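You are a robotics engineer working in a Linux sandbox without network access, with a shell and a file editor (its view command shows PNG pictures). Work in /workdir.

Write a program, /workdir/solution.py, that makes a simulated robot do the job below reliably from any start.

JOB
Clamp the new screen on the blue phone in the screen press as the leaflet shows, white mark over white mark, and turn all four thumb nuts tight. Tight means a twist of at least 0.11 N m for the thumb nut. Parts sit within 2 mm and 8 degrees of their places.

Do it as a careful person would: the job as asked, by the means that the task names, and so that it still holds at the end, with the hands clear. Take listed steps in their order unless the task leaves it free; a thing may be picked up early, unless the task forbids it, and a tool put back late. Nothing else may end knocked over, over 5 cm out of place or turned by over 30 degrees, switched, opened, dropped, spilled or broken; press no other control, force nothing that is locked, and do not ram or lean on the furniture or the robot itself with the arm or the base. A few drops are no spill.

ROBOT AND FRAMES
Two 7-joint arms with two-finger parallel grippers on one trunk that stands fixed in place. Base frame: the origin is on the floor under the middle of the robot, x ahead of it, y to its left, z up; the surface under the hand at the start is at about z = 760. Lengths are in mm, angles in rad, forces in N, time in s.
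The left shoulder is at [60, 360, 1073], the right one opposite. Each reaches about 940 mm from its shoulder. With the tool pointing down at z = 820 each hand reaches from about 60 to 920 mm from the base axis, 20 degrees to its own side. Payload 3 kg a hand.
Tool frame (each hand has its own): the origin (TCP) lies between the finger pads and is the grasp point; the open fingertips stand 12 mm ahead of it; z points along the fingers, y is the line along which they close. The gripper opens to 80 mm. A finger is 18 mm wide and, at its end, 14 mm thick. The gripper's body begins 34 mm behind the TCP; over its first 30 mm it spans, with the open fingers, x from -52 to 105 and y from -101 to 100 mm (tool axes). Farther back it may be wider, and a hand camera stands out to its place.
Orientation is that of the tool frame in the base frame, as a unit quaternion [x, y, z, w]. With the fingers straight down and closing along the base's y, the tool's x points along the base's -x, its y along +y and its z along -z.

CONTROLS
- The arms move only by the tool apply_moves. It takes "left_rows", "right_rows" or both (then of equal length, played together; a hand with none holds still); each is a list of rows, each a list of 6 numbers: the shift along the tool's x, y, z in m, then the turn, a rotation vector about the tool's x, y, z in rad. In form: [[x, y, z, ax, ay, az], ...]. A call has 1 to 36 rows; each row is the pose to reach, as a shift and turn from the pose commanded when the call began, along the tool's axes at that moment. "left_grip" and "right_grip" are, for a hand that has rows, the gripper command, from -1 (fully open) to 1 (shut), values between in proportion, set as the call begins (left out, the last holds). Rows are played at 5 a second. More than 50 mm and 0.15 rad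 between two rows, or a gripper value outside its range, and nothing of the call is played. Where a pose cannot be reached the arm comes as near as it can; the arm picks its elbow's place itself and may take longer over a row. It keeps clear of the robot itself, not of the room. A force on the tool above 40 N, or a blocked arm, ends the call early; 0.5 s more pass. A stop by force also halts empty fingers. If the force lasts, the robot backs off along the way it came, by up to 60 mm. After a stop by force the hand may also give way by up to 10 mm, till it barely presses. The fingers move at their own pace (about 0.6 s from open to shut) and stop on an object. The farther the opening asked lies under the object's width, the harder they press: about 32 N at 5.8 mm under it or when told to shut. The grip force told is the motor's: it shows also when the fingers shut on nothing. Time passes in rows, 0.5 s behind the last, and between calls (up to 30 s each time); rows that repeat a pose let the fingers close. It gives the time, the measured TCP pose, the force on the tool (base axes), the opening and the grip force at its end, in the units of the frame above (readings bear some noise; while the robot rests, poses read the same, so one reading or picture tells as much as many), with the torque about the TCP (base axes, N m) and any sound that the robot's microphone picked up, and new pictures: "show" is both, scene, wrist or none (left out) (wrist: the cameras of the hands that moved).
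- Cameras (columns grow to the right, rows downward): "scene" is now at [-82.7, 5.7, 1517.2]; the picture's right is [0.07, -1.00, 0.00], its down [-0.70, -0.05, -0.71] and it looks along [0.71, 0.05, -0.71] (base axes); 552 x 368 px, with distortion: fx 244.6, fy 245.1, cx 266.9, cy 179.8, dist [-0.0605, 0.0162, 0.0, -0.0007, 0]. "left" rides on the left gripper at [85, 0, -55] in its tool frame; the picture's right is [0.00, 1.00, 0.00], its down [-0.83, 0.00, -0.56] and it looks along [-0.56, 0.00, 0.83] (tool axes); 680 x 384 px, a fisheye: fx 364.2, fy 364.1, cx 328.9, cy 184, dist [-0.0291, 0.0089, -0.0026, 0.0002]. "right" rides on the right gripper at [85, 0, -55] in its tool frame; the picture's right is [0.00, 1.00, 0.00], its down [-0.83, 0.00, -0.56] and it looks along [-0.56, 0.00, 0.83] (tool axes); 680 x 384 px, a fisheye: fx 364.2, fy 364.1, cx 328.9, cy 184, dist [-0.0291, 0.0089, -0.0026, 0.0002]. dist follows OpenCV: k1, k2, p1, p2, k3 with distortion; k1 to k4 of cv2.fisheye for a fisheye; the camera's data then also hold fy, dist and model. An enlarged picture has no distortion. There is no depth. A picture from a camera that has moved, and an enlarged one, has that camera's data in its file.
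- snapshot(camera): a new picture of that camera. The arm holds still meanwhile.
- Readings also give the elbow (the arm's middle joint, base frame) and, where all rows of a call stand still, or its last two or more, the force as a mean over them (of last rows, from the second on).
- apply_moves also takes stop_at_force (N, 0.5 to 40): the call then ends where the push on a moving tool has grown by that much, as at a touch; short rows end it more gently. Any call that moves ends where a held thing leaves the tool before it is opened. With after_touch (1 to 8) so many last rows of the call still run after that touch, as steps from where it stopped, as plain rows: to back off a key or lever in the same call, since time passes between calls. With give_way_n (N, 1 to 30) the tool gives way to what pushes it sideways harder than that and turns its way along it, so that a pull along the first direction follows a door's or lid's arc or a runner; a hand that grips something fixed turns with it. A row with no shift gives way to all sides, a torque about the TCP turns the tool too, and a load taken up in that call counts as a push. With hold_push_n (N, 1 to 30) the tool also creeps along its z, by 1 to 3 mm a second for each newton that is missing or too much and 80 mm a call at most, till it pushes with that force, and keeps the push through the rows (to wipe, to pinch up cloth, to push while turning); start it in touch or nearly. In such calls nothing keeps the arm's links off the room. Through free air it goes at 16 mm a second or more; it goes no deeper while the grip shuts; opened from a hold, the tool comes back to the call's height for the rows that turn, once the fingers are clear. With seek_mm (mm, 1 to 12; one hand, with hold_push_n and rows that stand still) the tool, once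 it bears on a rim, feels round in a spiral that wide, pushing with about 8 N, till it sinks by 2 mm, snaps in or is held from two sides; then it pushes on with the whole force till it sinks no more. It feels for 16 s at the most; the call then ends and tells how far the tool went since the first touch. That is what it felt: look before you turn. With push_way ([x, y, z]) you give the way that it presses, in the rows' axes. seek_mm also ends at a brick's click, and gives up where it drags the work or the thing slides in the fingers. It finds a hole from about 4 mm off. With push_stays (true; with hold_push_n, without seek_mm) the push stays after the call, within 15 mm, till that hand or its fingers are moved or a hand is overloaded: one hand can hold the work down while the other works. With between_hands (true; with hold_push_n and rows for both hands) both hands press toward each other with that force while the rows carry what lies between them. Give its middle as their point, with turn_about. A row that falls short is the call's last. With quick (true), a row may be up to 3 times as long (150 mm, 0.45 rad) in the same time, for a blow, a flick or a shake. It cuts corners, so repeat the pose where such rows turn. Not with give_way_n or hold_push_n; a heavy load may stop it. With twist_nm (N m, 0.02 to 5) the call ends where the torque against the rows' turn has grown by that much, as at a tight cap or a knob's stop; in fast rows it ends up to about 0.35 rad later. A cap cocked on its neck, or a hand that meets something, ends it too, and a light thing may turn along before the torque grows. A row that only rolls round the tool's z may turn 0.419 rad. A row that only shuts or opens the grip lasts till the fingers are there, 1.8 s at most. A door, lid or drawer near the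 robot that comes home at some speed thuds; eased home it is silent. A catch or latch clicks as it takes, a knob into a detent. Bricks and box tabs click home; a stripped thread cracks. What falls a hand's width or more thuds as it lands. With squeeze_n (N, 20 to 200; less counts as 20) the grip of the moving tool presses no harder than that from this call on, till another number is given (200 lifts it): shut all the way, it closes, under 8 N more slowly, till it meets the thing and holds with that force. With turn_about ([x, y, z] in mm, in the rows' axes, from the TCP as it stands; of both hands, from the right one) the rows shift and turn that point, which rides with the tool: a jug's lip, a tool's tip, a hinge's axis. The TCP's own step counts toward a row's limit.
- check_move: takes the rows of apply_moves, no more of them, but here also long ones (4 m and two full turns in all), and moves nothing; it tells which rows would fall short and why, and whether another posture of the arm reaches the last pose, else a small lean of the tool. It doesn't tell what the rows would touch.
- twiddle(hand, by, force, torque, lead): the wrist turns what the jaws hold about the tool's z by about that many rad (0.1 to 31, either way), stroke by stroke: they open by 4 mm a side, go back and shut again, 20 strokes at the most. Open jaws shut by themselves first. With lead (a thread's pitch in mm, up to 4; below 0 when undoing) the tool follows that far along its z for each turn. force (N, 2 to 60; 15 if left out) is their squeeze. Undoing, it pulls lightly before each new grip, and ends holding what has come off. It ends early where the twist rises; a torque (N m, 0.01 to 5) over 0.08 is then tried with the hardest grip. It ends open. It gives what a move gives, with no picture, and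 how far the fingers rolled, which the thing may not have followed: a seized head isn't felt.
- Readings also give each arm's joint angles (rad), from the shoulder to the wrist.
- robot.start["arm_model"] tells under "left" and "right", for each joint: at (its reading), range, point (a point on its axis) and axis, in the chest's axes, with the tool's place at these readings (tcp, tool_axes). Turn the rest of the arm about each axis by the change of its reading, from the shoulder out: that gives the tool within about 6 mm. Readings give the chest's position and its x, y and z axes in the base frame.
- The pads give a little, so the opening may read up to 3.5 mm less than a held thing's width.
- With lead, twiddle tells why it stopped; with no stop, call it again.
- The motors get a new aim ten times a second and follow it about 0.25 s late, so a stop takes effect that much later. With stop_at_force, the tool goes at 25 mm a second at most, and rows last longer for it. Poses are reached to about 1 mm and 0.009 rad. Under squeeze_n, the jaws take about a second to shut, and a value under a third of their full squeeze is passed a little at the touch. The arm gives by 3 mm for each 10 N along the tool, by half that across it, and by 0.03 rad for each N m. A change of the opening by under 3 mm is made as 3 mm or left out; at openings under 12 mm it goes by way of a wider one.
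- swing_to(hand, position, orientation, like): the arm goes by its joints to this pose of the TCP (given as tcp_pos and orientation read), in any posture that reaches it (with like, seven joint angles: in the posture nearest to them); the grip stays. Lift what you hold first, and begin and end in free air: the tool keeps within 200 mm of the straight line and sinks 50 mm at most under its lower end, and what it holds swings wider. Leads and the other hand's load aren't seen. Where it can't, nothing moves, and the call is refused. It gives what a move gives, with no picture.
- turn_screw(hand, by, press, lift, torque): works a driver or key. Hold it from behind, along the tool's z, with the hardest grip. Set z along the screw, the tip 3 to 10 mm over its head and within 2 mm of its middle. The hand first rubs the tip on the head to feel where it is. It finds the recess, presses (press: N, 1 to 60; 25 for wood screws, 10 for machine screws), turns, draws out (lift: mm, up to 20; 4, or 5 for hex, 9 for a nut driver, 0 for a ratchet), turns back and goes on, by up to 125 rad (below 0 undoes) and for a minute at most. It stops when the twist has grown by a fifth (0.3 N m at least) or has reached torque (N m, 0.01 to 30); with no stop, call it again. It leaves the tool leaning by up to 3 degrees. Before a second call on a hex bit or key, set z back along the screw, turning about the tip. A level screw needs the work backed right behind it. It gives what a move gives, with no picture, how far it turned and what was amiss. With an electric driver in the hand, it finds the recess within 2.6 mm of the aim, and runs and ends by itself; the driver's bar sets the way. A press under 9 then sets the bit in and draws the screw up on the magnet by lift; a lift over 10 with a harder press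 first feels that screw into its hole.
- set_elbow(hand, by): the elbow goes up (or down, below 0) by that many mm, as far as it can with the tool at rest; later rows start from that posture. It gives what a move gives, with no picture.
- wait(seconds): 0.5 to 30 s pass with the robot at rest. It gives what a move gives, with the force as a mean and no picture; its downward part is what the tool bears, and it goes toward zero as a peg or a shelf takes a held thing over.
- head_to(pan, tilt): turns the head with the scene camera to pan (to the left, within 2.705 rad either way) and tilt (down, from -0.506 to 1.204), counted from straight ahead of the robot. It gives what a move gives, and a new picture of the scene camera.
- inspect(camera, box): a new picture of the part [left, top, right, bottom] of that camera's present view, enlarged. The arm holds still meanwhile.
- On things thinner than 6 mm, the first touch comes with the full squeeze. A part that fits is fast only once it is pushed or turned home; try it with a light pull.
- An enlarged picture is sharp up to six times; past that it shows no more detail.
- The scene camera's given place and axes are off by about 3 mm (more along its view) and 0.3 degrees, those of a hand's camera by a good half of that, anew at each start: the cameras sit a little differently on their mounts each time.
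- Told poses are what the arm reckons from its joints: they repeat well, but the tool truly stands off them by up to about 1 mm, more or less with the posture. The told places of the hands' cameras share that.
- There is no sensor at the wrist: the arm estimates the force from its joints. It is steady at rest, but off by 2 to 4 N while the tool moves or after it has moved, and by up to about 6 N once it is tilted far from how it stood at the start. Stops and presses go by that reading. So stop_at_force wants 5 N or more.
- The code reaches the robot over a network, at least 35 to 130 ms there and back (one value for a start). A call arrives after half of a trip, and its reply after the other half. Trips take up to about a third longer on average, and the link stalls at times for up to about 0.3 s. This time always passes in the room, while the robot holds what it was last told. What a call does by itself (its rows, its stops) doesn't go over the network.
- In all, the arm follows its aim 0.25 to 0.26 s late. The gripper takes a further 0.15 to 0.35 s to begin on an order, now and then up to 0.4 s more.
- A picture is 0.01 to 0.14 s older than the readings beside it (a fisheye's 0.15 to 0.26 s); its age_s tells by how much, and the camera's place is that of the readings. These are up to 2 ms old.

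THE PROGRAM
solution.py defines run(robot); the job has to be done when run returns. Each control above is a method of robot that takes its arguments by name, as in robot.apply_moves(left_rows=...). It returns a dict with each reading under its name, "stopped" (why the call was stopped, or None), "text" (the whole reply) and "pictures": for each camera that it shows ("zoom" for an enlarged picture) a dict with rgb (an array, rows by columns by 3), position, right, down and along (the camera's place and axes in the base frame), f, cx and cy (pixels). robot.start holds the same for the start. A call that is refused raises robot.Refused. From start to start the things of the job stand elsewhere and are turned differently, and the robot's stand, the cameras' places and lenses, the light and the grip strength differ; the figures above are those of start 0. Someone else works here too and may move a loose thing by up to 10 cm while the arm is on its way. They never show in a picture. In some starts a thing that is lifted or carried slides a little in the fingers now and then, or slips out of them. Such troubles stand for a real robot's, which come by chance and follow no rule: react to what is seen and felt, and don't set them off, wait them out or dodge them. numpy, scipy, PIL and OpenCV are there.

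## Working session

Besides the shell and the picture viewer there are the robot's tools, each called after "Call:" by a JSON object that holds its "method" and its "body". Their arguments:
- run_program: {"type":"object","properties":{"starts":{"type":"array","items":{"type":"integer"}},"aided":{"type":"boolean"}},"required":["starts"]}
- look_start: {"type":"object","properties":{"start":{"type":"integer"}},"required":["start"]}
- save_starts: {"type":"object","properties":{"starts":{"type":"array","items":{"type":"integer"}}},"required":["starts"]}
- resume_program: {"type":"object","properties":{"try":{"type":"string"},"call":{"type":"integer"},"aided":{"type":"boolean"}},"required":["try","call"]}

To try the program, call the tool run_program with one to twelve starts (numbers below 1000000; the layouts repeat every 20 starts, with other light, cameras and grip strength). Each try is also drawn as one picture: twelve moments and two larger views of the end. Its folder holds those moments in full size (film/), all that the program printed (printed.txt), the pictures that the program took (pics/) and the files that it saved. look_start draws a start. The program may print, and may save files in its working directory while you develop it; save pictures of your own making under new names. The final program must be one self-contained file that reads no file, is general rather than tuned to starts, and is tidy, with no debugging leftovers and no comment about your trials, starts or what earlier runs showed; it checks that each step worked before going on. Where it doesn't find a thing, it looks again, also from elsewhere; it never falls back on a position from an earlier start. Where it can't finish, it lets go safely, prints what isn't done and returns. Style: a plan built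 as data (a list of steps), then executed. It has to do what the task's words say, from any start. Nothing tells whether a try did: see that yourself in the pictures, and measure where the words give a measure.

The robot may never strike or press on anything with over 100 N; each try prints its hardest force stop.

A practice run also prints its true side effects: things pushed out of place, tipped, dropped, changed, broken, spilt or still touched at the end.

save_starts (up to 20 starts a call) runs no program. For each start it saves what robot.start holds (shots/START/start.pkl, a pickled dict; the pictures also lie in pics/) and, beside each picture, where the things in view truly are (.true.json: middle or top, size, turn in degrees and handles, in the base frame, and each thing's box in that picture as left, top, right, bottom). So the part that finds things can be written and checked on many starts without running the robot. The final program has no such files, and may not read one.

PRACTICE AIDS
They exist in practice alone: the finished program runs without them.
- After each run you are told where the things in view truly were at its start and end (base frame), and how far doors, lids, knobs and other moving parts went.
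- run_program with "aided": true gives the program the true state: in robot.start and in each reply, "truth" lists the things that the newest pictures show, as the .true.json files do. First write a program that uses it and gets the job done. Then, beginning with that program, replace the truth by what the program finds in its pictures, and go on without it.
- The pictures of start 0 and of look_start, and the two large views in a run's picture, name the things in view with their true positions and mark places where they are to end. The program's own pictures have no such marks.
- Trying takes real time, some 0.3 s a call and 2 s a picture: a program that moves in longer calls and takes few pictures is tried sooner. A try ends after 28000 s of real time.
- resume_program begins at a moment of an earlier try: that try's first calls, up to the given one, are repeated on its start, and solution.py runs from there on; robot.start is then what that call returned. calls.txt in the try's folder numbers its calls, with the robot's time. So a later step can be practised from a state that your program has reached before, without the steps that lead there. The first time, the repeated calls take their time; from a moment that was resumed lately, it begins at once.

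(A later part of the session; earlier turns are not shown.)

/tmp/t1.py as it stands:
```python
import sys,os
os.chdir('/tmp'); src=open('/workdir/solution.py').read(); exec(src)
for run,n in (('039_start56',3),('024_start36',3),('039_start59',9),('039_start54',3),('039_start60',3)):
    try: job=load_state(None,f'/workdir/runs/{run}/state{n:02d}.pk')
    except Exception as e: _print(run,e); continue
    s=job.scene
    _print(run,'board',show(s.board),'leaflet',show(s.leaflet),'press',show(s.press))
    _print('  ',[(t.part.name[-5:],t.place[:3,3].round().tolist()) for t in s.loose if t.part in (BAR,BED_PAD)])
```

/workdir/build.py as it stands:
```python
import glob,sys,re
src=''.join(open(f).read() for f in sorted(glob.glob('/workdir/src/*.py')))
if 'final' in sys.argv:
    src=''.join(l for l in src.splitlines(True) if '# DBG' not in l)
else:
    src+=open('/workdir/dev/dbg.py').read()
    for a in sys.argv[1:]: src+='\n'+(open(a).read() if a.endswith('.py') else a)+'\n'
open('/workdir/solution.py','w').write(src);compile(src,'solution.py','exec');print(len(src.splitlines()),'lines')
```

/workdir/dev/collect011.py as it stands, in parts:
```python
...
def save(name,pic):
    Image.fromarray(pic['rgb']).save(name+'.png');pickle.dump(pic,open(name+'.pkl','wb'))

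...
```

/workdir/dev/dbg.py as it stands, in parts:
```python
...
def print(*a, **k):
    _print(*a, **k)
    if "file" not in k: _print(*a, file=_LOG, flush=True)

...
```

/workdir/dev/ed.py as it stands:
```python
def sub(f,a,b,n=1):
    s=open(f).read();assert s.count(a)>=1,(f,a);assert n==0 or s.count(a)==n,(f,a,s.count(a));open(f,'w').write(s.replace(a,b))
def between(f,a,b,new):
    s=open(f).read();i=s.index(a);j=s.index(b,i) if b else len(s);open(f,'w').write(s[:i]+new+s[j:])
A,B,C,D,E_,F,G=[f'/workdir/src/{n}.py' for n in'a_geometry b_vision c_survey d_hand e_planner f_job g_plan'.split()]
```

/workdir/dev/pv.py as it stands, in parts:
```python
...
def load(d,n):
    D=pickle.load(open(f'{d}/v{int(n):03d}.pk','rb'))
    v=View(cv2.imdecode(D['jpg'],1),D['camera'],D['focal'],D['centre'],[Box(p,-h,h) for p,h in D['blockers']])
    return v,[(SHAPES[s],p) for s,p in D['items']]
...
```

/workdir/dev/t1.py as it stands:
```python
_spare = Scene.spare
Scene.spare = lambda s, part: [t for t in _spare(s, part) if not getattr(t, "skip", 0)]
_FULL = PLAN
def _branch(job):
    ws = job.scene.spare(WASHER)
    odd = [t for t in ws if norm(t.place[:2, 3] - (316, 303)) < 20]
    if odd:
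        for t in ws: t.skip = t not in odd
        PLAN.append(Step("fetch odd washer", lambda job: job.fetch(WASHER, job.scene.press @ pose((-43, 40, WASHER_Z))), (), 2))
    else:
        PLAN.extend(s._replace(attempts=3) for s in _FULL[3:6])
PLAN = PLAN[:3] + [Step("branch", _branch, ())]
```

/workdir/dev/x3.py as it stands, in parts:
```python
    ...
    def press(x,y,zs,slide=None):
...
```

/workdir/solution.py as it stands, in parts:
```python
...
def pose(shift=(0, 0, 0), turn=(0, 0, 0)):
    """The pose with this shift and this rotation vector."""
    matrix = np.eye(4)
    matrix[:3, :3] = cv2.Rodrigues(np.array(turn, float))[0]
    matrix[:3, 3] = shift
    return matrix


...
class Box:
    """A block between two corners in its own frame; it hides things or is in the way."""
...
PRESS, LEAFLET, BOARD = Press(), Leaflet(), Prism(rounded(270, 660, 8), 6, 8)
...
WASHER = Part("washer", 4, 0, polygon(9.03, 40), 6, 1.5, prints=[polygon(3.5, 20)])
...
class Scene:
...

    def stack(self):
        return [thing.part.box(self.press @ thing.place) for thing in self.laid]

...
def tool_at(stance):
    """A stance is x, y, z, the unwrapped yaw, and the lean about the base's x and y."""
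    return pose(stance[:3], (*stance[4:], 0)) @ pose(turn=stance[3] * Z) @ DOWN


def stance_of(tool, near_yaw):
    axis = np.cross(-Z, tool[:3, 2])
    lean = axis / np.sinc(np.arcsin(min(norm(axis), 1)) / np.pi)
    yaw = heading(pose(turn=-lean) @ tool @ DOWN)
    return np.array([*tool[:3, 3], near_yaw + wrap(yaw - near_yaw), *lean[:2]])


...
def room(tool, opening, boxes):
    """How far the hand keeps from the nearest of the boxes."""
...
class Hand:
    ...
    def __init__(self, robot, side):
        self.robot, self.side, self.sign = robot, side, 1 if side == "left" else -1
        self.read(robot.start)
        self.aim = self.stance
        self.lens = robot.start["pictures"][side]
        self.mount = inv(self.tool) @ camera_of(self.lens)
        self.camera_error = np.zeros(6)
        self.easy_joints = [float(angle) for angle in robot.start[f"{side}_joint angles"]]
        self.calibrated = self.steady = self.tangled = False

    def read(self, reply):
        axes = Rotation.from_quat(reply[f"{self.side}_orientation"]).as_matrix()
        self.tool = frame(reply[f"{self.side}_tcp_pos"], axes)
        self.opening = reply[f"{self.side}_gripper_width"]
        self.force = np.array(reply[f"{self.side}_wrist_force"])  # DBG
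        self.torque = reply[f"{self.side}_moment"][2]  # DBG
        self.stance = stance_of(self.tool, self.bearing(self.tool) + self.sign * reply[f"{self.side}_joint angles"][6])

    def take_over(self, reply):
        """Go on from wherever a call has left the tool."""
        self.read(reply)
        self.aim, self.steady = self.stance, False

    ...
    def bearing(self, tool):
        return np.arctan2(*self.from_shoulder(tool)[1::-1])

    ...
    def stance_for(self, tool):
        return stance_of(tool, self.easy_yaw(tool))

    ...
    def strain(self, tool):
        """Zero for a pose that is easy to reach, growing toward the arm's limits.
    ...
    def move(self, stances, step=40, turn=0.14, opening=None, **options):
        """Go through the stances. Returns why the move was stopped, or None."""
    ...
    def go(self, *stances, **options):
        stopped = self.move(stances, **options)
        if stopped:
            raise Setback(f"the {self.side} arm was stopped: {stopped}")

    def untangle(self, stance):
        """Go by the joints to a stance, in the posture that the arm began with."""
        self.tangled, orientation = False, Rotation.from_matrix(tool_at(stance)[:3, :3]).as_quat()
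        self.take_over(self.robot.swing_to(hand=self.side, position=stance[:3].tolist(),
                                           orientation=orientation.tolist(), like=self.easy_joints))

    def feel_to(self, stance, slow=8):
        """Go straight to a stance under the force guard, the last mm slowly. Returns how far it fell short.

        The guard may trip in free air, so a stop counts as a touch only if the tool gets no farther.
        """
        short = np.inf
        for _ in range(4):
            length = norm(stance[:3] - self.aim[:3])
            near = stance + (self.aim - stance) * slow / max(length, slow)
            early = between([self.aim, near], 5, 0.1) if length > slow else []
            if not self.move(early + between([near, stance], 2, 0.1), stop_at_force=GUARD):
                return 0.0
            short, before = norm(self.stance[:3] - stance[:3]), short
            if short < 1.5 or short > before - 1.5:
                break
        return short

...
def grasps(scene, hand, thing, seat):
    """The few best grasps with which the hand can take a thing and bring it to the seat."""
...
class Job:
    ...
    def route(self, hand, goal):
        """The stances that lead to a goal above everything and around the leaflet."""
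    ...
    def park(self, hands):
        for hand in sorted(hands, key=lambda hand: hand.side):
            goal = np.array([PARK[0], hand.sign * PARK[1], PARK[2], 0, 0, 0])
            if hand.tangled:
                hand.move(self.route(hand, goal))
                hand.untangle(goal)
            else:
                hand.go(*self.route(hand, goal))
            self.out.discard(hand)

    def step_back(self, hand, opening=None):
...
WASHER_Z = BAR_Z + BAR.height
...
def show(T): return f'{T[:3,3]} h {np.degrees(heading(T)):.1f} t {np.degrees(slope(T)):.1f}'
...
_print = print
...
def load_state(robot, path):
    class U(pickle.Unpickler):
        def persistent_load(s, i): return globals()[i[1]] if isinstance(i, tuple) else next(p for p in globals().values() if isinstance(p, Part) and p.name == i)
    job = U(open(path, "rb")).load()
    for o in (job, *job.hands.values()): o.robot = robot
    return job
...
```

```bash
cd /workdir; grep -v "^scan" runs/044_start69/log.txt | cut -c1-190; sed -n 30,62p runs/044_start69/replies.txt | cut -c1-330; grep -v "^scan" runs/044_start74/log.txt | sed -n 12,40p | cut -c1-150; grep -v "^scan" runs/044_start75/log.txt | sed -n 15,45p | cut -c1-150
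```

```text
== 0 survey the bench call 0 clock 0.0 
survey 0.7 0.93 ['plate', 'd pad', 'n pad', 'phone', 'creen', 'p bar', 'p bar', 'b nut', 'b nut', 'b nut', 'b nut', 'asher', 'asher', 'asher', 'asher'] 
== 1 calibrate the right camera call 9 clock 6.1 
calibrate right 0.93 [ 2.29  0.83 -0.45] [-1.65 -3.09  0.34] [517.77  40.59 766.  ] h -0.2 t 0.2 
== 2 calibrate the left camera call 18 clock 31.8 
calibrate left 0.94 [-0.88 -0.55 -0.44] [ 2.13 -2.58  0.03] [516.85  40.31 766.  ] h 0.1 t 0.0 
== 3 branch call 29 clock 50.5 
== 4 fetch odd washer call 29 clock 50.5 
look1 washer left 0.95 [317.44 303.31 765.23] h -0.0 t 30.5 True #1
look1 washer left 0.96 [317.38 303.25 765.22] h -0.0 t 30.4 True #2
look2 0.76 [316.72 303.65 763.86] h -0.0 t 29.9 #3
grasp [316.11 301.82 778.04  -3.36   0.15   0.06] 28.06 hold [ 6.54 -1.75 12.6   2.88  0.16  0.58] room 12.0 
Setback: the fingers met something on the way to the washer.
survey 0.63 0.41 ['plate', 'p bar', 'p bar'] 
survey 0.62 0.41 ['plate', 'p bar'] 
look1 washer left 1.0 [330.22  57.17 765.65] h -0.0 t 0.7 True #14
look2 1.0 [329.77  57.48 766.48] h -0.0 t 0.3 #15
grasp [329.71  57.47 779.68  -0.     0.    -0.  ] 28.06 hold [ 0.   0.  13.2  0.  -0.  -0. ] room 12.0 
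gripped 16.1 [-0.1 -0.9  1.4] 
The screen is clamped and all four nuts are tight.
30 apply_moves {'left_rows': (8, array([-183.39, -234.09,   16.12,    0.  ,    0.  ,    0.14])), 'left_grip': 0.2985} 55.2 [314.2 247.9 890.2] [ 1.7  0.4 -0.6] 28.0 [-0.34 -0.71  1.04  3.03  0.94  0.77 -3.34] 
31 wait {'seconds': 0.5} 56.2 
32 inspect {'camera': 'left', 'box': [106, 47, 308, 238]} None 
33 apply_moves {'left_rows': (1, array([ 2.44, -0.27,  0.06,  0.  ,  0.  ,  0.  ])), 'left_grip': 0.2985} 59.9 [317.1 247.9 890.5] [0.6 0.1 0.2] 28.0 [-0.35 -0.7   1.04  3.03  0.94  0.76 -3.34] 
34 wait {'seconds': 0.5} 61.0 
35 inspect {'camera': 'left', 'box': [104, 71, 309, 224]} None 
36 check_move {'left_rows': (2, array([ -0.4 , -55.09, 110.53,   0.  ,  -0.07,   0.  ]))} None every row is in reach
37 apply_moves {'left_rows': (3, array([  3.02, -55.  ,  60.65,   0.  ,  -0.07,   0.  ])), 'left_grip': 0.2985} 63.5 [319.7 303.1 829.5] [ 0.3 -1.3  0.3] 28.0 [-0.75 -0.34  1.25  3.03  0.91  0.46 -3.54] 
38 wait {'seconds': 0.5} 64.6 
39 inspect {'camera': 'left', 'box': [264, 166, 390, 243]} None 
40 check_move {'left_rows': (2, array([-0.51,  1.43, 51.56,  0.15, -0.01,  0.21]))} None every row is in reach
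41 apply_moves {'left_rows': (3, array([-0.78,  7.43, 12.02,  0.15, -0.01,  0.21])), 'left_grip': 0.2985} 67.0 [318.7 296.4 817.5] [-0.4 -0.7  2.3] 28.0 [-0.9  -0.33  1.49  3.02  0.69  0.37 -3.47] 
42 apply_moves {'left_rows': (11, array([-0.,  0., 40.,  0., -0.,  0.])), 'stop_at_force': 6} 69.8 [316.4 300.9 781.5] [0.3 0.3 1.3] 28.0 [-1.63 -0.26  2.21  3.    0.72  0.17 -3.5 ] stopped in row 11 (left hand): the force on the tool changed by as much as was asked; the commanded pose now lies on the row's line, as far along as
43 apply_moves {'left_rows': (2, array([-0.14, -0.37,  3.57,  0.  ,  0.  ,  0.  ])), 'stop_at_force': 6} 70.8 [316.5 301.3 781.5] [-0.4  0.1  1.4] 28.0 [-1.64 -0.26  2.21  3.    0.71  0.17 -3.5 ] stopped in row 2 (left hand): the force on the tool changed by as much as was asked; the commanded pose now lies on the row's line, as
44 apply_moves {'left_rows': (2, array([  0.,  -0., -50.,  -0.,   0.,  -0.]))} 72.0 [318.6 294.3 830.8] [ 0.  -0.9 -0.1] 28.0 [-0.74 -0.39  1.35  3.02  0.71  0.45 -3.47] 
45 apply_moves {'left_rows': (24, array([   4.85, -157.07, -178.26,   -0.14,   -0.14,   -2.84]))} 77.4 [ 369.4  417.6 1028. ] [-0.3 -1.3  0. ] 28.0 [-1.22 -1.2   0.95  2.76  0.85  1.41 -1.42] 
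46 apply_moves {'left_rows': (4, array([  3.52,  24.49, -22.39,   0.02,  -0.02,  -0.52]))} 78.7 [ 378.2  440.  1050.8] [ 0.3 -0.3 -1.3] 28.0 [-1.38 -1.23  0.94  2.68  0.87  1.51 -1.01] 
47 head_to {'pan': 0, 'tilt': 0.9} 79.8 
48 inspect {'camera': 'scene', 'box': [309, 171, 450, 256]} None 
49 inspect {'camera': 'scene', 'box': [190, 171, 324, 256]} None 
50 inspect {'camera': 'scene', 'box': [65, 171, 208, 256]} None 
51 inspect {'camera': 'scene', 'box': [302, 118, 414, 174]} None 
52 inspect {'camera': 'scene', 'box': [205, 117, 312, 173]} None 
53 inspect {'camera': 'scene', 'box': [104, 117, 219, 173]} None 
54 head_to {'pan': 0, 'tilt': 0.9} 88.2 
55 inspect {'camera': 'scene', 'box': [309, 171, 450, 256]} None 
56 inspect {'camera': 'scene', 'box': [190, 171, 324, 256]} None 
57 inspect {'camera': 'scene', 'box': [65, 171, 208, 256]} None 
58 inspect {'camera': 'scene', 'box': [302, 118, 414, 174]} None 
59 inspect {'camera': 'scene', 'box': [205, 117, 312, 173]} None 
60 inspect {'camera': 'scene', 'box': [104, 117, 219, 173]} None 
61 apply_moves {'left_rows': (12, array([ -81.85, -449.69,   40.  ,    0.  ,    0.  ,    0.  ])), 'left_grip': -1.0} 99.6 [ 458.9   -9.5 1010.7] [-0.8  0.2 -0.6] 79.4 [-1.09 -1.39  1.33  2.06  1.3   1.69 -0.04] 
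62 wait {'seconds': 0.5} 100.7 
gripped 58.2 [ 0.9  0.7 -0.6] 
  load 0.98 [ 0.39 -0.12  0.34] [ 0.  0. -0.] | 0.98 [ 0.4  -0.13  0.36] [ 0.  0. -0.] #3
  press 0.92 [667.42  -8.63 765.71] h -0.1 t 0.2 #4
  hover [-0.43 -0.24 -0.64] [-1.63  3.27 -0.5 ] 
  down 0.0 [-0.35 -0.36 -0.05] [ 1.1  0.7 -1.5] 
check 0.94 [-0.61  0.23  0.36] [-0.1 -0.   0.1] 0.43 #5
        
== 5 lay the phone call 54 clock 82.2 
look1 blue phone left 0.83 [604.93 186.04 767.13] h 90.0 t 0.2 True #6
look2 0.89 [605.18 185.9  766.71] h 90.0 t 0.5 #7
grasp [605.07 185.93 779.91  -1.57  -0.    -0.01] 68.8 hold [ 0.    0.   13.2  -3.14 -0.    0.  ] room 8.0 
gripped 58.8 [ 0.4  0.  -0.4] 
  load 0.87 [ 0.23 -0.08  0.07] [ 0.3 -0.1  0. ] | 0.87 [ 0.23 -0.08  0.08] [ 0.3 -0.1  0. ] #8
  press 0.92 [667.75  -8.45 765.62] h 0.0 t 0.1 #9
  hover [ 0.13 -0.25 -0.45] [ 0.29  1.58 -5.02] 
  down 0.0 [0.08 0.48 1.26] [-0.5  0.5  1.4] 
  press 0.78 [667.49  -8.91 765.61] h 0.0 t 0.0 #10
check 0.97 [ 0.41 -0.38  0.76] [ 0.  -0.   0.1] 0.83 #11
        
== 6 lay the screen, mark over mark call 79 clock 113.3 
look1 new screen left 0.88 [519.51 185.61 772.67] h 90.0 t 0.6 True #12
look2 0.93 [519.22 185.72 773.13] h 90.0 t 0.3 #13
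grasp [519.3  185.72 786.33  -1.57   0.     0.01] 64.9 hold [ 0.   -0.   13.2  -3.14  0.   -0.  ] room 12.0 
gripped 54.3 [1.5 1.5 0.6] 
  load 0.92 [ 0.3  -0.04 -0.09] [-0.7  0.1 -0.1] | 0.93 [ 0.3  -0.04 -0.09] [-0.7  0.1 -0.1] #14
  press 0.89 [667.54  -8.47 765.77] h 0.1 t 0.1 #15
  hover [ 0.19 -0.21 -0.13] [ 1.95  3.93 13.06] 
  down 0.0 [-0.28 -0.59 -0.03] [-0.2  0.8  0.1] 
  settled [ 0.52 -0.79 -0.63  0.  ] [-0.1  1.2  0.2] 
  hover [-0.54 -0.12 -0.32] [-0.06  2.56 -2.17] 
  down 0.0 [-0.11 -0.35 -0.36] [-0.3  1.9 -1.8] 
check 0.97 [-0.51 -0.57  0.37] [-0. -0.  0.] 0.41 #5
        
== 5 lay the phone call 54 clock 82.9 
look1 blue phone left 0.32 [549.11 -53.59 775.72] h 90.7 t 9.0 False #6
look1 blue phone left 0.35 [556.69 -49.38 769.09] h -90.0 t 4.4 False #7
Setback: the blue phone is not where it was.
look1 blue phone left 0.83 [554.87 335.16 766.6 ] h 89.9 t 0.3 True #9
look1 blue phone left 0.89 [554.94 335.04 767.04] h 89.9 t 0.1 True #10
look2 0.87 [555.13 335.16 766.47] h 89.9 t 0.3 #11
grasp [555.06 335.18 779.67  -1.57  -0.    -0.01] 68.8 hold [ 0.    0.   13.2  -3.14 -0.    0.  ] room 7.1 
gripped 58.9 [ 0.4  1.2 -0.4] 
  load 0.93 [ 0.23 -0.38  0.25] [ 0.2 -0.1  0. ] | 0.93 [ 0.24 -0.38  0.26] [ 0.2 -0.1  0. ] #12
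  press 0.93 [617.19 140.71 765.76] h -0.1 t 0.1 #13
  hover [-0.04 -0.25 -0.47] [-0.27 -0.01 -5.3 ] 
  down 0.0 [-0.16  0.15  1.26] [-0.3 -0.3 -1.2] 
  press 0.75 [617.1  140.33 765.58] h -0.1 t 0.0 #14
check 0.96 [ 0.21 -0.08  0.58] [-0.  -0.1  0. ] 0.67 #15
        
== 6 lay the screen, mark over mark call 94 clock 151.7 
look1 new screen left 0.87 [469.67 335.73 774.06] h 89.7 t 0.5 True #16
look2 0.81 [469.06 335.42 773.13] h 89.9 t 0.2 #17
grasp [469.04 335.45 786.33  -1.57  -0.    -0.  ] 64.9 hold [ 0.   -0.   13.2  -3.14  0.    0.  ] room 12.0 
gripped 54.2 [ 0.3  0.3 -2.7] 
  load 0.94 [-0.15 -0.36  0.17] [-0.6  0.2  0.1] | 0.94 [-0.14 -0.36  0.19] [-0.7  0.2  0.1] #18
  press 0.92 [617.2  140.51 765.97] h -0.1 t 0.2 #19
  hover [-0.01  0.21 -0.24] [-1.06  5.61 10.99] 
  down 0.0 [-0.46 -0.17  0.02] [ 0.3  0.4 -0.5] 
  settled [-0.46 -0.37 -0.08 -0.  ] [-0.4 -1.2 -3.9] 
  press 0.86 [617.15 140.33 765.6 ] h -0.1 t 0.0 #20
```

```bash
cd /workdir && cat src/e_planner.py; cat dev/pv.py
```

```text
# ---------------------------------------------------------------------------------------- grasps

Grasp = namedtuple("Grasp", "tool opening")
STAND_OFF = 50


def backed(tool, distance):
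    return tool @ pose(-distance * Z)


def alike(part, seat):
    """The poses in which a part sits in its seat equally well."""
    count = part.symmetry or 12
    return [seat @ pose(turn=k * 2 * np.pi / count * Z) for k in range(count)]


def holds(part, aslant):
    """The ways to hold a part across its width, as a drawback and the tool's pose in the part's frame.

    Holds far aslant serve only to shift a part.
    """
    if part.symmetry:
        turns, pitches = (0, np.pi), (0, -0.3, 0.3)
        shifts, leans = (0, -7, 7, -14, 14, -21, 21), (0, -0.05, 0.05, -0.09, 0.09, -0.14, 0.14, -0.2, 0.2)
    else:
        turns, pitches = np.arange(24) * np.pi / 12, (0, -0.2, 0.2, -0.4, 0.4) + aslant * (-0.6, 0.6, -0.75, 0.75)
        shifts, leans = (0, -3.5, 3.5), (0, -0.15, 0.15)
    for turn, pitch, shift, lean in product(turns, pitches, shifts, leans):
        for rise in (0, 1.5, 3, -1.5, -2.5):
            tips = part.collar + 1.2 + rise
            if tips + abs(lean) * part.size[1] / 2 <= part.height - 2:
                drawback = np.abs([shift, lean, pitch, rise]) @ (0.12 if part.symmetry else 1, 25, 10, 0.7)
                aim = pose(turn=turn * Z) @ pose((shift, 0, tips)) @ DOWN @ pose(turn=(lean, pitch, 0))
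                yield drawback, backed(aim, TIP)


def crowding(scene, tool, opening, besides=None):
    """Zero where the hand has plenty of room, infinite where it would touch something."""
    if room(tool, opening, scene.supports()) < 0.3:
        return np.inf
    gap = room(tool, opening, scene.obstacles(besides))
    return np.inf if gap < 1 else max(0, 7 - gap) ** 2 / 4


def grasps(scene, hand, thing, seat):
    """The few best grasps with which the hand can take a thing and bring it to the seat."""
    part, options, found = thing.part, [], []
    for drawback, hold in holds(part, aslant=seat is None):
        tool = thing.place @ hold
        drawback += hand.strain(tool) + 0.4 * abs(hand.stance_for(tool)[3] - hand.aim[3])
        if seat is not None and drawback < np.inf:
            drawback += min(hand.strain(place @ hold) for place in alike(part, seat)[::1 if part.symmetry else 4])
        options += [(drawback + cramped, Grasp(tool, part.size[1] + spare)) for spare, cramped in ((10, 0), (5, 2))]
    for drawback, grasp in sorted(options, key=lambda option: option[0]):
        if drawback == np.inf or len(found) >= 3 and drawback > found[2][0]:
            break
        for distance in (0, 12, STAND_OFF):
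            if drawback < np.inf:
                drawback += crowding(scene, backed(grasp.tool, distance), grasp.opening, thing) / (1 + distance / 6)
        if drawback < np.inf:
            found = sorted(found + [(drawback, grasp)], key=lambda option: option[0])
    return [grasp for _, grasp in found[:8]]


def free_spot(scene, hands, part):
    """A place on the board where these hands can leave a part and take it up again."""
    boxes = scene.obstacles() + scene.risers + [PRESS.box(scene.press)]
    reach = part.size[:2] / 2 + (0 if part.symmetry else 15, 15)
    footprint = Box(pose(), (*-reach, 0), (*reach, 1)).skin(8)

    def merit(place):
        gap = min(box.distance(carry(place, footprint)).min() for box in boxes)
        return min(gap, 30) - sum(hand.strain(hand.upright(place)) for hand in hands)

    spots = product(np.arange(-100, 101, 20), np.arange(-260, 261, 20), (0, np.pi / 2))
    return max((scene.board @ pose((x, y, BOARD.height), turn * Z) for x, y, turn in spots), key=merit)


def roomier(scene, thing):
    """A place close by where a thing has more room around it."""
    boxes = [box for box in scene.obstacles(thing) + scene.supports() if box.high[2] > thing.place[2, 3] + 3]
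    waist = carry(thing.place, thing.part.rim[:, :3] - thing.part.height / 2 * Z)

    def merit(shift):
        return min(25, *(box.distance(waist + shift).min() for box in boxes)) - 0.1 * norm(shift)

    return pose(max(((*step, 0) for far in (8, 16, 24, 32) for step in polygon(far, 16)), key=merit)) @ thing.place


def misfit(part, place, seat):
    """How far a part lies from its seat: sideways, and at the most in height."""
    off = inv(seat) @ place
    twist = abs(wrap(heading(off), 2 * np.pi / part.symmetry)) if part.symmetry else 0
    sideways = norm(off[:2, 3]) if twist < 0.09 else np.inf
    return sideways, np.abs(carry(off, part.foot[:, :3])[:, 2] - part.collar).max()
# usage: pv.py rundir n n n ... [cols=4] [sc=.7]
exec(open('/workdir/dev/lib.py').read())
SHAPES={p.name:p for p in(BED_PAD,PHONE,SCREEN,CUSHION,PLATE,BAR,WASHER,NUT)};SHAPES['press']=PRESS
def load(d,n):
    D=pickle.load(open(f'{d}/v{int(n):03d}.pk','rb'))
    v=View(cv2.imdecode(D['jpg'],1),D['camera'],D['focal'],D['centre'],[Box(p,-h,h) for p,h in D['blockers']])
    return v,[(SHAPES[s],p) for s,p in D['items']]
if __name__=='__main__':
    o=dict(a.split('=') for a in sys.argv[1:] if '=' in a);ims=[];d=None
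    for a in sys.argv[1:]:
        if '=' in a: continue
        if not a.isdigit(): d='runs/'+a;continue
        v,it=load(d,a);im=drawfit(v,it,1,float(o.get('gam',.8)));cv2.putText(im,d[5:]+' #'+a,(5,25),0,.8,(255,255,0),2);ims.append(im)
    sheet(ims,int(o.get('cols',4)),sc=float(o.get('sc',.7)))
```

```bash
cd /workdir && python3 dev/pv.py 044_start69 1 2 3 cols=3 sc=0.7; ls runs/044_start69/pics | head -40; python3 - <<'EOF'
from PIL import Image
import glob
fs=sorted(glob.glob('/workdir/runs/044_start69/pics/*scene.png'))
print(fs)
ims=[Image.open(f).convert('RGB') for f in fs[:4]]
W=Image.new('RGB',(552*2,368*2))
for k,i in enumerate(ims): W.paste(i.resize((552,368)),((k%2)*552,(k//2)*368))
W.save('/workdir/pics/b.png')
EOF
```

```text
000_left.json
000_left.png
000_right.json
000_right.png
000_scene.json
000_scene.png
004_scene.json
004_scene.png
005_zoom.json
005_zoom.png
006_zoom.json
006_zoom.png
007_zoom.json
007_zoom.png
008_zoom.json
008_zoom.png
009_zoom.json
009_zoom.png
010_zoom.json
010_zoom.png
014_zoom.json
014_zoom.png
018_zoom.json
018_zoom.png
022_zoom.json
022_zoom.png
028_zoom.json
028_zoom.png
032_zoom.json
032_zoom.png
036_zoom.json
036_zoom.png
040_zoom.json
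040_zoom.png
043_zoom.json
043_zoom.png
048_zoom.json
048_zoom.png
058_scene.json
058_scene.png
['/workdir/runs/044_start69/pics/000_scene.png', '/workdir/runs/044_start69/pics/004_scene.png', '/workdir/runs/044_start69/pics/058_scene.png', '/workdir/runs/044_start69/pics/065_scene.png']
```

View /workdir/pics/a.png

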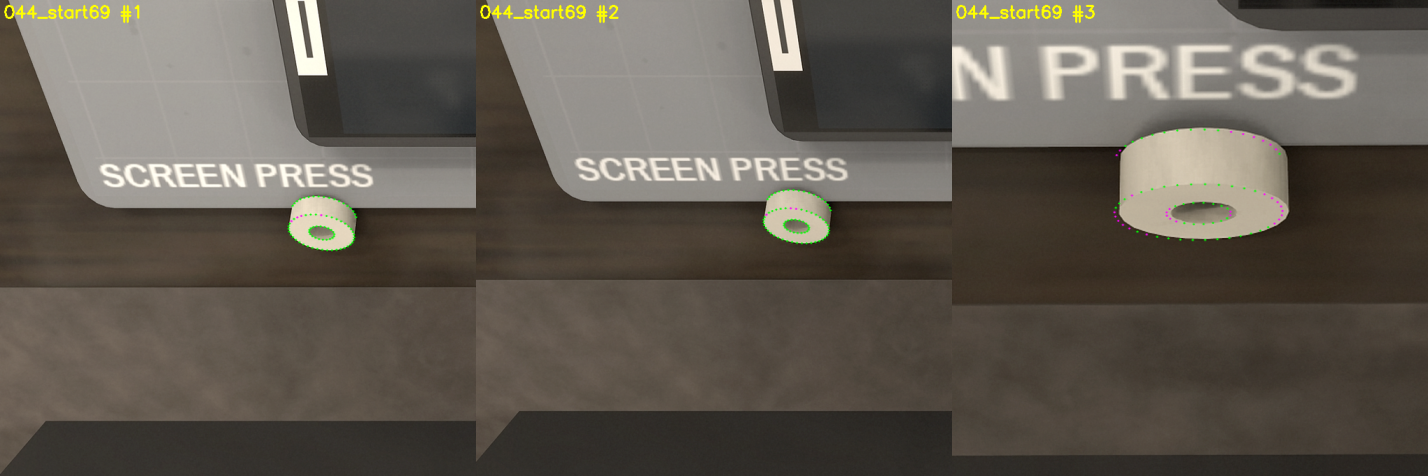

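View /workdir/pics/b.png

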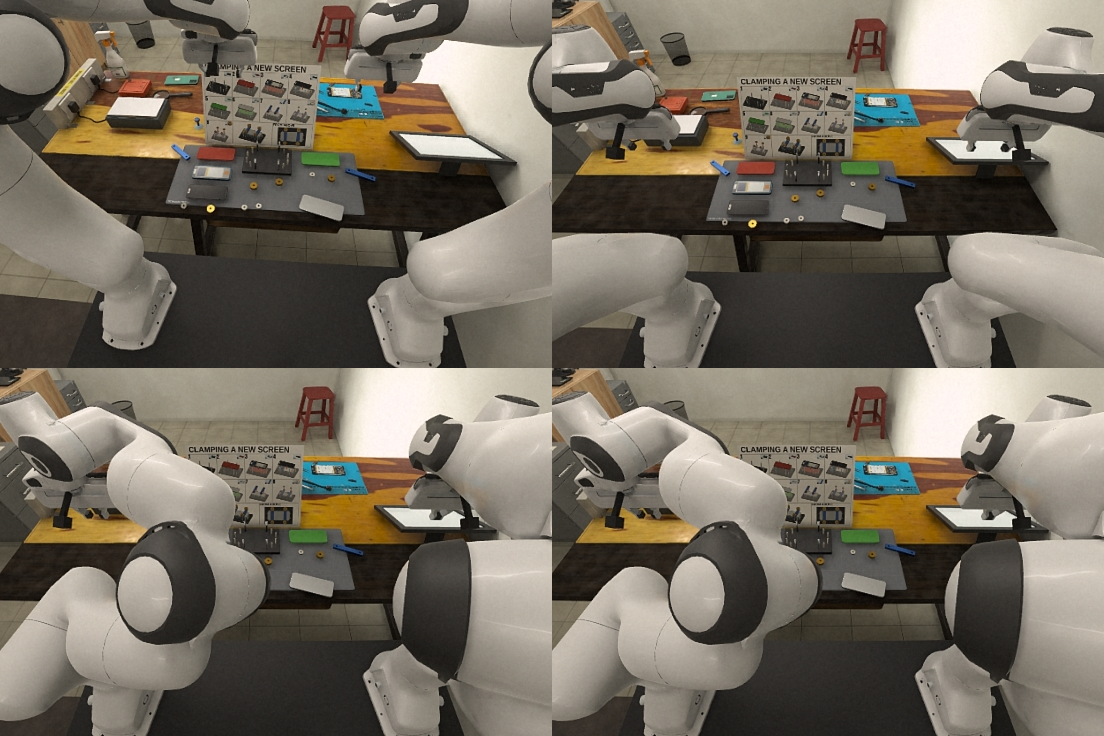

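```bash
cd /workdir && cat > /tmp/sv2.py <<'EOF'
import glob,re,os
for d in sorted(glob.glob('/workdir/runs/04[0-4]*')+glob.glob('/workdir/runs/03[3-9]*')):
    if not os.path.exists(d+'/log.txt') or not os.path.exists(d+'/replies.txt'): continue
    sv=[l for l in open(d+'/log.txt') if l.startswith('survey ')]
    last={};k=0
    for l in open(d+'/replies.txt'):
        m=re.search(r"'(left|right)_rows'.*?\} [\d.]+ \[[^\]]*\] \[[^\]]*\] [\d.]+ (\[[^\]]*\])",l)
        if m: last[m[1]]=m[2]
        if ' head_to ' in l:
            if k and k<len(sv): print(d[-11:],sv[k].split('[')[0],sv[k].count("'")//2,'L',last.get('left'),'R',last.get('right'))
            k+=1
EOF
python3 /tmp/sv2.py | cut -c1-150 | head -40; grep -h "elbow" runs/044_start69/calls.txt | head -2; python3 - <<'EOF'
import pickle,glob
f=glob.glob('/workdir/shots/*/start.pkl')[0]
s=pickle.load(open(f,'rb')); print([k for k in s if 'elbow' in k], s['arm_model']['left'] if 0 else '')
EOF
grep -h "swing_to" runs/04*/replies.txt | cut -c1-420
```

```text
034_start22 survey 0.86 0.85  14 L [-0.49 -0.7   0.23  2.76  0.18  1.08 -0.4 ] R [-0.68 -0.74  0.41  2.75  0.31  1.1  -0.51]
039_start50 survey 0.81 0.69  0 L [-2.35  1.1   2.25  2.69 -0.78  1.41  0.44] R [ 0.7  -1.02 -0.84  2.7  -0.71  1.33  0.37]
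039_start52 survey 0.94 0.67  0 L [-0.41 -0.69  0.16  2.75  0.11  1.07 -0.34] R [ 0.6  -0.93 -0.77  2.71 -0.62  1.26  0.29]
039_start52 survey 0.66 0.68  0 L [-0.22 -0.68 -0.02  2.75 -0.02  1.07 -0.23] R [ 0.6  -0.93 -0.77  2.71 -0.62  1.26  0.29]
039_start52 survey 0.65 0.64  0 L [-0.26 -0.69  0.02  2.76  0.02  1.06 -0.26] R [ 0.6  -0.93 -0.77  2.71 -0.62  1.26  0.29]
039_start53 survey 0.81 0.7  5 L [-0.18 -0.68 -0.06  2.76 -0.04  1.07 -0.21] R [-0.46 -0.69  0.21  2.75  0.15  1.08 -0.38]
039_start53 survey 0.83 0.69  0 L [-0.18 -0.68 -0.06  2.76 -0.04  1.07 -0.21] R [ 0.12 -0.71 -0.35  2.75 -0.26  1.09 -0.03]
039_start56 survey 0.6 0.95  15 L [-0.28 -0.67  0.03  2.75  0.03  1.06 -0.27] R [-0.61 -0.72  0.35  2.75  0.26  1.09 -0.46]
039_start56 survey 0.6 0.95  15 L [-0.18 -0.67 -0.06  2.75 -0.04  1.07 -0.21] R [-0.61 -0.72  0.35  2.75  0.26  1.09 -0.46]
039_start56 survey 0.62 0.95  15 L [-0.12 -0.68 -0.12  2.76 -0.08  1.06 -0.18] R [-0.61 -0.72  0.35  2.75  0.26  1.09 -0.46]
039_start56 survey 0.59 0.95  15 L [-0.04 -0.69 -0.2   2.75 -0.14  1.07 -0.13] R [-0.61 -0.72  0.35  2.75  0.26  1.09 -0.46]
039_start58 survey 0.92 0.63  0 L [-0.39 -0.69  0.14  2.76  0.1   1.07 -0.33] R [-2.19  1.3   2.17  2.67 -0.92  1.58  0.56]
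039_start58 survey 0.92 0.62  0 L [-0.64 -0.73  0.37  2.75  0.28  1.1  -0.47] R [-2.19  1.3   2.17  2.67 -0.92  1.58  0.56]
039_start59 survey 0.78 0.73  8 L [-0.37 -0.68  0.12  2.75  0.09  1.07 -0.32] R [-0.29 -0.68  0.05  2.76  0.04  1.06 -0.27]
039_start59 survey 0.79 0.73  8 L [-0.57 -0.71  0.31  2.75  0.23  1.08 -0.44] R [-0.29 -0.68  0.05  2.76  0.04  1.06 -0.27]
039_start59 survey 0.8 0.74  8 L [-0.57 -0.71  0.31  2.75  0.23  1.08 -0.44] R [-0.29 -0.68  0.05  2.76  0.04  1.06 -0.27]
039_start59 survey 0.78 0.72  8 L [-0.78 -0.77  0.5   2.74  0.39  1.13 -0.58] R [-0.29 -0.68  0.05  2.76  0.04  1.06 -0.27]
039_start59 survey 0.78 0.74  8 L [-0.78 -0.77  0.5   2.74  0.39  1.13 -0.58] R [-0.29 -0.68  0.05  2.76  0.04  1.06 -0.27]
039_start60 survey 0.92 0.66  0 L [-0.22 -0.68 -0.03  2.76 -0.01  1.06 -0.23] R [-0.24 -0.69  0.    2.76  0.    1.06 -0.24]
039_start60 survey 0.93 0.66  0 L [-0.25 -0.68  0.    2.76  0.01  1.06 -0.26] R [-0.24 -0.69  0.    2.76  0.    1.06 -0.24]
039_start60 survey 0.94 0.62  0 L [-0.2  -0.67 -0.05  2.75 -0.03  1.06 -0.22] R [-0.24 -0.69  0.    2.76  0.    1.06 -0.24]
039_start60 survey 0.93 0.62  0 L [-0.2  -0.68 -0.05  2.76 -0.03  1.06 -0.23] R [-0.24 -0.69  0.    2.76  0.    1.06 -0.24]
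039_start60 survey 0.94 0.64  0 L [-0.21 -0.68 -0.03  2.76 -0.02  1.06 -0.22] R [-0.24 -0.69  0.    2.76  0.    1.06 -0.24]
039_start60 survey 0.95 0.57  0 L [-0.2  -0.67 -0.04  2.75 -0.03  1.06 -0.22] R [-0.24 -0.69  0.    2.76  0.    1.06 -0.24]
039_start61 survey 0.98 0.64  0 L [-0.31 -0.69  0.06  2.76  0.05  1.06 -0.29] R [-0.47 -0.69  0.22  2.75  0.16  1.08 -0.38]
040_start50 survey 0.78 0.79  4 L [-0.51 -0.71  0.26  2.76  0.19  1.08 -0.41] R [-2.49  0.97  2.34  2.71 -0.67  1.3   0.33]
040_start51 survey 0.8 0.76  9 L [-0.46 -0.69  0.21  2.76  0.15  1.07 -0.38] R [-0.42 -0.69  0.17  2.76  0.13  1.07 -0.35]
040_start51 survey 0.93 0.73  0 L [ 0.08 -0.71 -0.32  2.75 -0.23  1.08 -0.06] R [-0.07 -0.69 -0.18  2.75 -0.12  1.08 -0.14]
040_start53 survey 0.77 0.71  10 L [-0.24 -0.68 -0.01  2.76  0.    1.06 -0.24] R [-0.78 -0.77  0.51  2.74  0.39  1.13 -0.58]
040_start53 survey 0.76 0.73  8 L [-0.15 -0.68 -0.09  2.76 -0.07  1.06 -0.19] R [-0.61 -0.72  0.34  2.75  0.26  1.09 -0.46]
040_start53 survey 0.77 0.73  8 L [-0.15 -0.68 -0.09  2.76 -0.07  1.06 -0.19] R [-0.44 -0.69  0.19  2.75  0.13  1.07 -0.36]
040_start53 survey 0.77 0.73  8 L [-0.15 -0.68 -0.09  2.76 -0.07  1.06 -0.19] R [-0.28 -0.68  0.04  2.76  0.03  1.06 -0.27]
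040_start53 survey 0.77 0.73  8 L [-0.15 -0.68 -0.09  2.76 -0.07  1.06 -0.19] R [-0.11 -0.69 -0.13  2.76 -0.09  1.07 -0.16]
040_start56 survey 0.86 0.79  11 L [-0.87 -0.81  0.59  2.73  0.46  1.16 -0.63] R [-0.2  -0.68 -0.05  2.76 -0.03  1.06 -0.22]
040_start56 survey 0.96 0.67  0 L [ 0.28 -0.76 -0.5   2.74 -0.37  1.12  0.06] R [ 0.1  -0.71 -0.32  2.75 -0.24  1.09 -0.04]
040_start59 survey 0.8 0.67  10 L [-0.38 -0.69  0.13  2.76  0.1   1.07 -0.33] R [-0.84 -0.79  0.56  2.74  0.43  1.15 -0.61]
040_start60 survey 0.92 0.67  2 L [-0.34 -0.69  0.09  2.76  0.07  1.06 -0.3 ] R [-0.23 -0.68 -0.02  2.76 -0.01  1.06 -0.24]
040_start60 survey 0.93 0.63  0 L [ 0.24 -0.74 -0.46  2.74 -0.34  1.12  0.04] R [-0.13 -0.68 -0.1   2.74 -0.07  1.08 -0.17]
040_start64 survey 0.9 0.85  11 L [-0.39 -0.69  0.14  2.76  0.1   1.07 -0.33] R [-0.67 -0.73  0.4   2.74  0.3   1.11 -0.5 ]
040_start64 survey 0.88 0.38  6 L [-0.35 -0.68  0.1   2.76  0.08  1.06 -0.31] R [-0.59 -0.71  0.33  2.74  0.24  1.09 -0.45]
['left_elbow', 'right_elbow'] 
3 swing_to {'hand': 'left', 'position': [380, 440, 1050], 'orientation': [0.0, 1.0, 0.0, 0.0], 'like': [0.25, -0.058, 0.091, 2.096, 0.005, 1.103, 0.337]} 351.7 [ 380.2  439.8 1050.4] [-0.1 -0.8 -0.1] 29.0 [-0.37 -0.68  0.12  2.75  0.09  1.07 -0.32] 
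124 swing_to {'hand': 'left', 'position': [380, 440, 1050], 'orientation': [0.0, 1.0, 0.0, 0.0], 'like': [0.099, -0.199, 0.099, 2.381, 0.024, 0.96, 0.182]} 249.0 [ 379.8  439.4 1050.5] [-1.8 -1.  -1.3] 80.0 [-0.32 -0.68  0.07  2.76  0.05  1.07 -0.28] 
```

```bash
cd /workdir && cat > /tmp/e2.py <<'EOF'
exec(open('/workdir/dev/ed.py').read())
sub(F,'''                hand.move(self.route(hand, goal))
                hand.untangle(goal)
            else:
                hand.go(*self.route(hand, goal))
''','''                hand.move(self.route(hand, goal))
            else:
                hand.go(*self.route(hand, goal))
            if hand.tangled or hand.elbow_astray():
                hand.untangle(goal)
''')
sub(D,'''        self.easy_joints = [float(angle) for angle in robot.start[f"{side}_joint angles"]]
''','''        self.easy_joints = self.joints
''')
sub(D,'''        self.stance = stance_of(self.tool, self.bearing(self.tool) + self.sign * reply[f"{self.side}_joint angles"][6])
''','''        self.joints = [float(angle) for angle in reply[f"{self.side}_joint angles"]]
        self.stance = stance_of(self.tool, self.bearing(self.tool) + self.sign * self.joints[6])
''')
between(D,'    def untangle(self, stance):','    def feel_to','''    def elbow_astray(self):
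        """Whether the elbow has swung so far aside that it may block the head's view."""
        return abs(self.joints[2] - self.easy_joints[2]) > 0.7

    def untangle(self, stance):
        """Go by the joints to a stance, in the posture that the arm began with if it can."""
        self.tangled, orientation = False, Rotation.from_matrix(tool_at(stance)[:3, :3]).as_quat()
        try:
            self.take_over(self.robot.swing_to(hand=self.side, position=stance[:3].tolist(),
                                               orientation=orientation.tolist(), like=self.easy_joints))
        except self.robot.Refused:
            self.go(stance)

''')
sub(C,'''    def stack(self):
''','''    def verge(self):
        """The board with a margin all round, since its edge is known only roughly."""
        half = BOARD.size[:2] / 2 + 4
        return Box(self.board, (*-half, 0), (*half, BOARD.height))

    def stack(self):
''')
sub(E_,'''    return np.inf if gap < 1 else max(0, 7 - gap) ** 2 / 4
''','''    return np.inf if gap < 1 else max(0, 7 - gap) ** 2 / 4 + 10 * (room(tool, opening, [scene.verge()]) < 0.3)
''')
EOF
python3 /tmp/e2.py; python3 build.py; cat > /tmp/g.py <<'EOF'
import os; os.chdir('/tmp'); exec(open('/workdir/solution.py').read())
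job=load_state(None,'/workdir/runs/044_start69/state04.pk'); sc=job.scene; h=job.hands['left']
_print(show(sc.board))
w=[t for t in sc.loose if t.part is WASHER and t.place[1,3]>280][0]
for n in (1,3):
    w.place=pickle.load(open(f'/workdir/runs/044_start69/v00{n}.pk','rb'))['items'][0][1]
    h.aim=np.array([319.7,303.1,829.5,-3.15,0,0.07])
    _print(show(w.place), w.place[:3,2])
    for seat in (sc.press@pose((-43,40,WASHER_Z)),None):
        t=time.time(); gs=grasps(sc,h,w,seat); _print(len(gs),round(time.time()-t,1))
        for g in gs: _print('  ',h.stance_for(g.tool),g.opening,stance_of(inv(w.place)@g.tool,0),round(room(g.tool,g.opening,[sc.verge()]),1),round(h.strain(g.tool),1))
EOF
python3 /tmp/g.py
```

```text
1807 lines
[456.54  40.91 760.  ] h -0.0 t 0.0
[317.44 303.31 765.23] h -0.0 t 30.5 [-0.51  0.    0.86]
0 0.5
3 1.0
   [316.87 303.31 779.53  -3.14  -0.     0.07] 28.06 [ 6.78  0.   12.6  -3.14  0.    0.6 ] 0.9 5.5
   [316.87 303.31 779.53  -0.    -0.     0.07] 28.06 [ 6.78  0.   12.6   0.    0.    0.6 ] 0.9 5.5
   [316.87 303.31 779.53  -3.14  -0.     0.07] 23.06 [ 6.78  0.   12.6  -3.14  0.    0.6 ] 0.9 5.5
[316.72 303.65 763.86] h -0.0 t 29.9 [-0.5  -0.01  0.87]
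0 0.5
7 1.1
   [319.34 303.58 779.91  -3.14   0.     0.08] 28.06 [10.28 -0.   12.6  -3.14  0.    0.6 ] 1.1 5.2
   [319.34 303.58 779.91   0.     0.     0.08] 28.06 [10.28 -0.   12.6   0.   -0.    0.6 ] 1.1 5.2
   [319.34 303.58 779.91  -3.14   0.     0.08] 23.06 [10.28 -0.   12.6  -3.14  0.    0.6 ] 1.1 5.2
   [316.11 301.82 778.04  -3.36   0.15   0.06] 28.06 [ 6.54 -1.75 12.6   2.88  0.16  0.58] -2.6 5.6
   [316.11 301.82 778.04  -0.22   0.15   0.06] 28.06 [ 6.54 -1.75 12.6  -0.26  0.16  0.58] -2.6 5.1
   [316.1  305.33 778.06  -2.92  -0.14   0.06] 28.06 [ 6.54  1.75 12.6  -2.88 -0.16  0.58] -2.4 6.6
   [316.1  305.33 778.06   0.22  -0.14   0.06] 28.06 [ 6.54  1.75 12.6   0.26 -0.16  0.58] -2.4 6.6
```

```bash
cd /workdir && sed -i 's/^    else:$/        PLAN.append(_FULL[0])\n    else:/' dev/t1.py && cat dev/t1.py && python3 build.py "exec(open('/workdir/dev/t1.py').read())"
```

```text
_spare = Scene.spare
Scene.spare = lambda s, part: [t for t in _spare(s, part) if not getattr(t, "skip", 0)]
_FULL = PLAN
def _branch(job):
    ws = job.scene.spare(WASHER)
    odd = [t for t in ws if norm(t.place[:2, 3] - (316, 303)) < 20]
    if odd:
        for t in ws: t.skip = t not in odd
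        PLAN.append(Step("fetch odd washer", lambda job: job.fetch(WASHER, job.scene.press @ pose((-43, 40, WASHER_Z))), (), 2))
        PLAN.append(_FULL[0])
    else:
        PLAN.extend(s._replace(attempts=3) for s in _FULL[3:6])
PLAN = PLAN[:3] + [Step("branch", _branch, ())]
1809 lines
```

Call:
{"method": "run_program", "body": {"starts": [69,49]}}

```text
start 69: the program ran to its end; ended at 131 s after 79 calls; force stops 0; side effects: none; picture: runs/045_start69/film.png
truly, at the start (base frame, mm): bed pad middle [541.0, 235.0, 775.0], turned -90.0 degrees; screenless phone middle [455.0, 235.0, 771.0], turned -90.0 degrees; new screen middle [369.0, 235.0, 775.0], turned -90.0 degrees; cushion pad middle [541.0, -155.0, 775.0], turned -90.0 degrees; press plate middle [337.0, -148.0, 770.0], turned -106.0 degrees; clamp bar middle [545.0, 375.0, 770.0], turned -40.0 degrees; clamp bar middle [481.0, -295.0, 770.0], turned 164.0 degrees; thick washer middle [316.0, 303.0, 767.0], turned -101.0 degrees; thick washer middle [322.0, 103.0, 769.0], turned -90.0 degrees; thick washer middle [330.0, 57.0, 769.0], turned -114.0 degrees; thick washer middle [471.0, -123.0, 769.0], turned -46.0 degrees; thumb nut middle [426.0, -6.0, 773.0], turned -69.0 degrees; thumb nut middle [404.0, 80.0, 773.0], turned -100.0 degrees; thumb nut middle [455.0, -189.0, 773.0], turned 29.0 degrees; thumb nut middle [308.0, 211.0, 768.0], turned 88.0 degrees; leaflet middle [695.0, 80.0, 893.0], turned -90.0 degrees
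truly, at the end (base frame, mm): bed pad middle [541.0, 235.0, 775.0], turned -90.0 degrees; screenless phone middle [455.0, 235.0, 771.0], turned -90.0 degrees; new screen middle [369.0, 235.0, 775.0], turned -90.0 degrees; cushion pad middle [541.0, -155.0, 775.0], turned -90.0 degrees; press plate middle [337.0, -148.0, 770.0], turned -106.0 degrees; clamp bar middle [545.0, 375.0, 770.0], turned -41.0 degrees; clamp bar middle [481.0, -295.0, 770.0], turned 164.0 degrees; thick washer middle [357.0, -19.0, 769.0], turned 66.0 degrees; thick washer middle [322.0, 103.0, 769.0], turned -90.0 degrees; thick washer middle [330.0, 57.0, 769.0], turned -114.0 degrees; thick washer middle [471.0, -123.0, 769.0], turned -46.0 degrees; thumb nut middle [426.0, -6.0, 773.0], turned -69.0 degrees; thumb nut middle [404.0, 80.0, 773.0], turned -100.0 degrees; thumb nut middle [455.0, -189.0, 773.0], turned 29.0 degrees; thumb nut middle [309.0, 211.0, 768.0], turned 88.0 degrees; picture frame strut middle [525.0, -626.0, 798.0], turned to 0.0 degrees (shut -88.0, open 0.0)
truly, parts that move: picture frame strut turns from -88 (shut) to 0 (open) degrees: 0 at the start, 0 to 0 on the way, 0 at the end
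The screen is clamped and all four nuts are tight.

start 49: the program ran to its end; ended at 131 s after 79 calls; force stops 0; side effects: none; picture: runs/045_start49/film.png
truly, at the start (base frame, mm): bed pad middle [541.0, 235.0, 775.0], turned -90.0 degrees; screenless phone middle [455.0, 235.0, 771.0], turned -90.0 degrees; new screen middle [369.0, 235.0, 775.0], turned -90.0 degrees; cushion pad middle [541.0, -155.0, 775.0], turned -90.0 degrees; press plate middle [337.0, -148.0, 770.0], turned -106.0 degrees; clamp bar middle [545.0, 375.0, 770.0], turned -40.0 degrees; clamp bar middle [481.0, -295.0, 770.0], turned 164.0 degrees; thick washer middle [316.0, 303.0, 767.0], turned -101.0 degrees; thick washer middle [322.0, 103.0, 769.0], turned -90.0 degrees; thick washer middle [330.0, 57.0, 769.0], turned -114.0 degrees; thick washer middle [471.0, -123.0, 769.0], turned -46.0 degrees; thumb nut middle [426.0, -6.0, 773.0], turned -69.0 degrees; thumb nut middle [404.0, 80.0, 773.0], turned -100.0 degrees; thumb nut middle [455.0, -189.0, 773.0], turned 29.0 degrees; thumb nut middle [308.0, 211.0, 768.0], turned 88.0 degrees; leaflet middle [695.0, 80.0, 893.0], turned -90.0 degrees
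truly, at the end (base frame, mm): bed pad middle [541.0, 235.0, 775.0], turned -90.0 degrees; screenless phone middle [455.0, 235.0, 771.0], turned -90.0 degrees; new screen middle [369.0, 235.0, 775.0], turned -90.0 degrees; cushion pad middle [541.0, -155.0, 775.0], turned -90.0 degrees; press plate middle [337.0, -148.0, 770.0], turned -106.0 degrees; clamp bar middle [545.0, 375.0, 770.0], turned -41.0 degrees; clamp bar middle [481.0, -295.0, 770.0], turned 164.0 degrees; thick washer middle [356.0, -22.0, 769.0], turned 67.0 degrees; thick washer middle [322.0, 103.0, 769.0], turned -90.0 degrees; thick washer middle [330.0, 57.0, 769.0], turned -114.0 degrees; thick washer middle [471.0, -123.0, 769.0], turned -46.0 degrees; thumb nut middle [426.0, -6.0, 773.0], turned -69.0 degrees; thumb nut middle [404.0, 80.0, 773.0], turned -100.0 degrees; thumb nut middle [455.0, -189.0, 773.0], turned 29.0 degrees; thumb nut middle [309.0, 211.0, 768.0], turned 88.0 degrees; picture frame strut middle [525.0, -626.0, 798.0], turned to 0.0 degrees (shut -88.0, open 0.0)
truly, parts that move: picture frame strut turns from -88 (shut) to 0 (open) degrees: 0 at the start, 0 to 0 on the way, 0 at the end
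The screen is clamped and all four nuts are tight.
```

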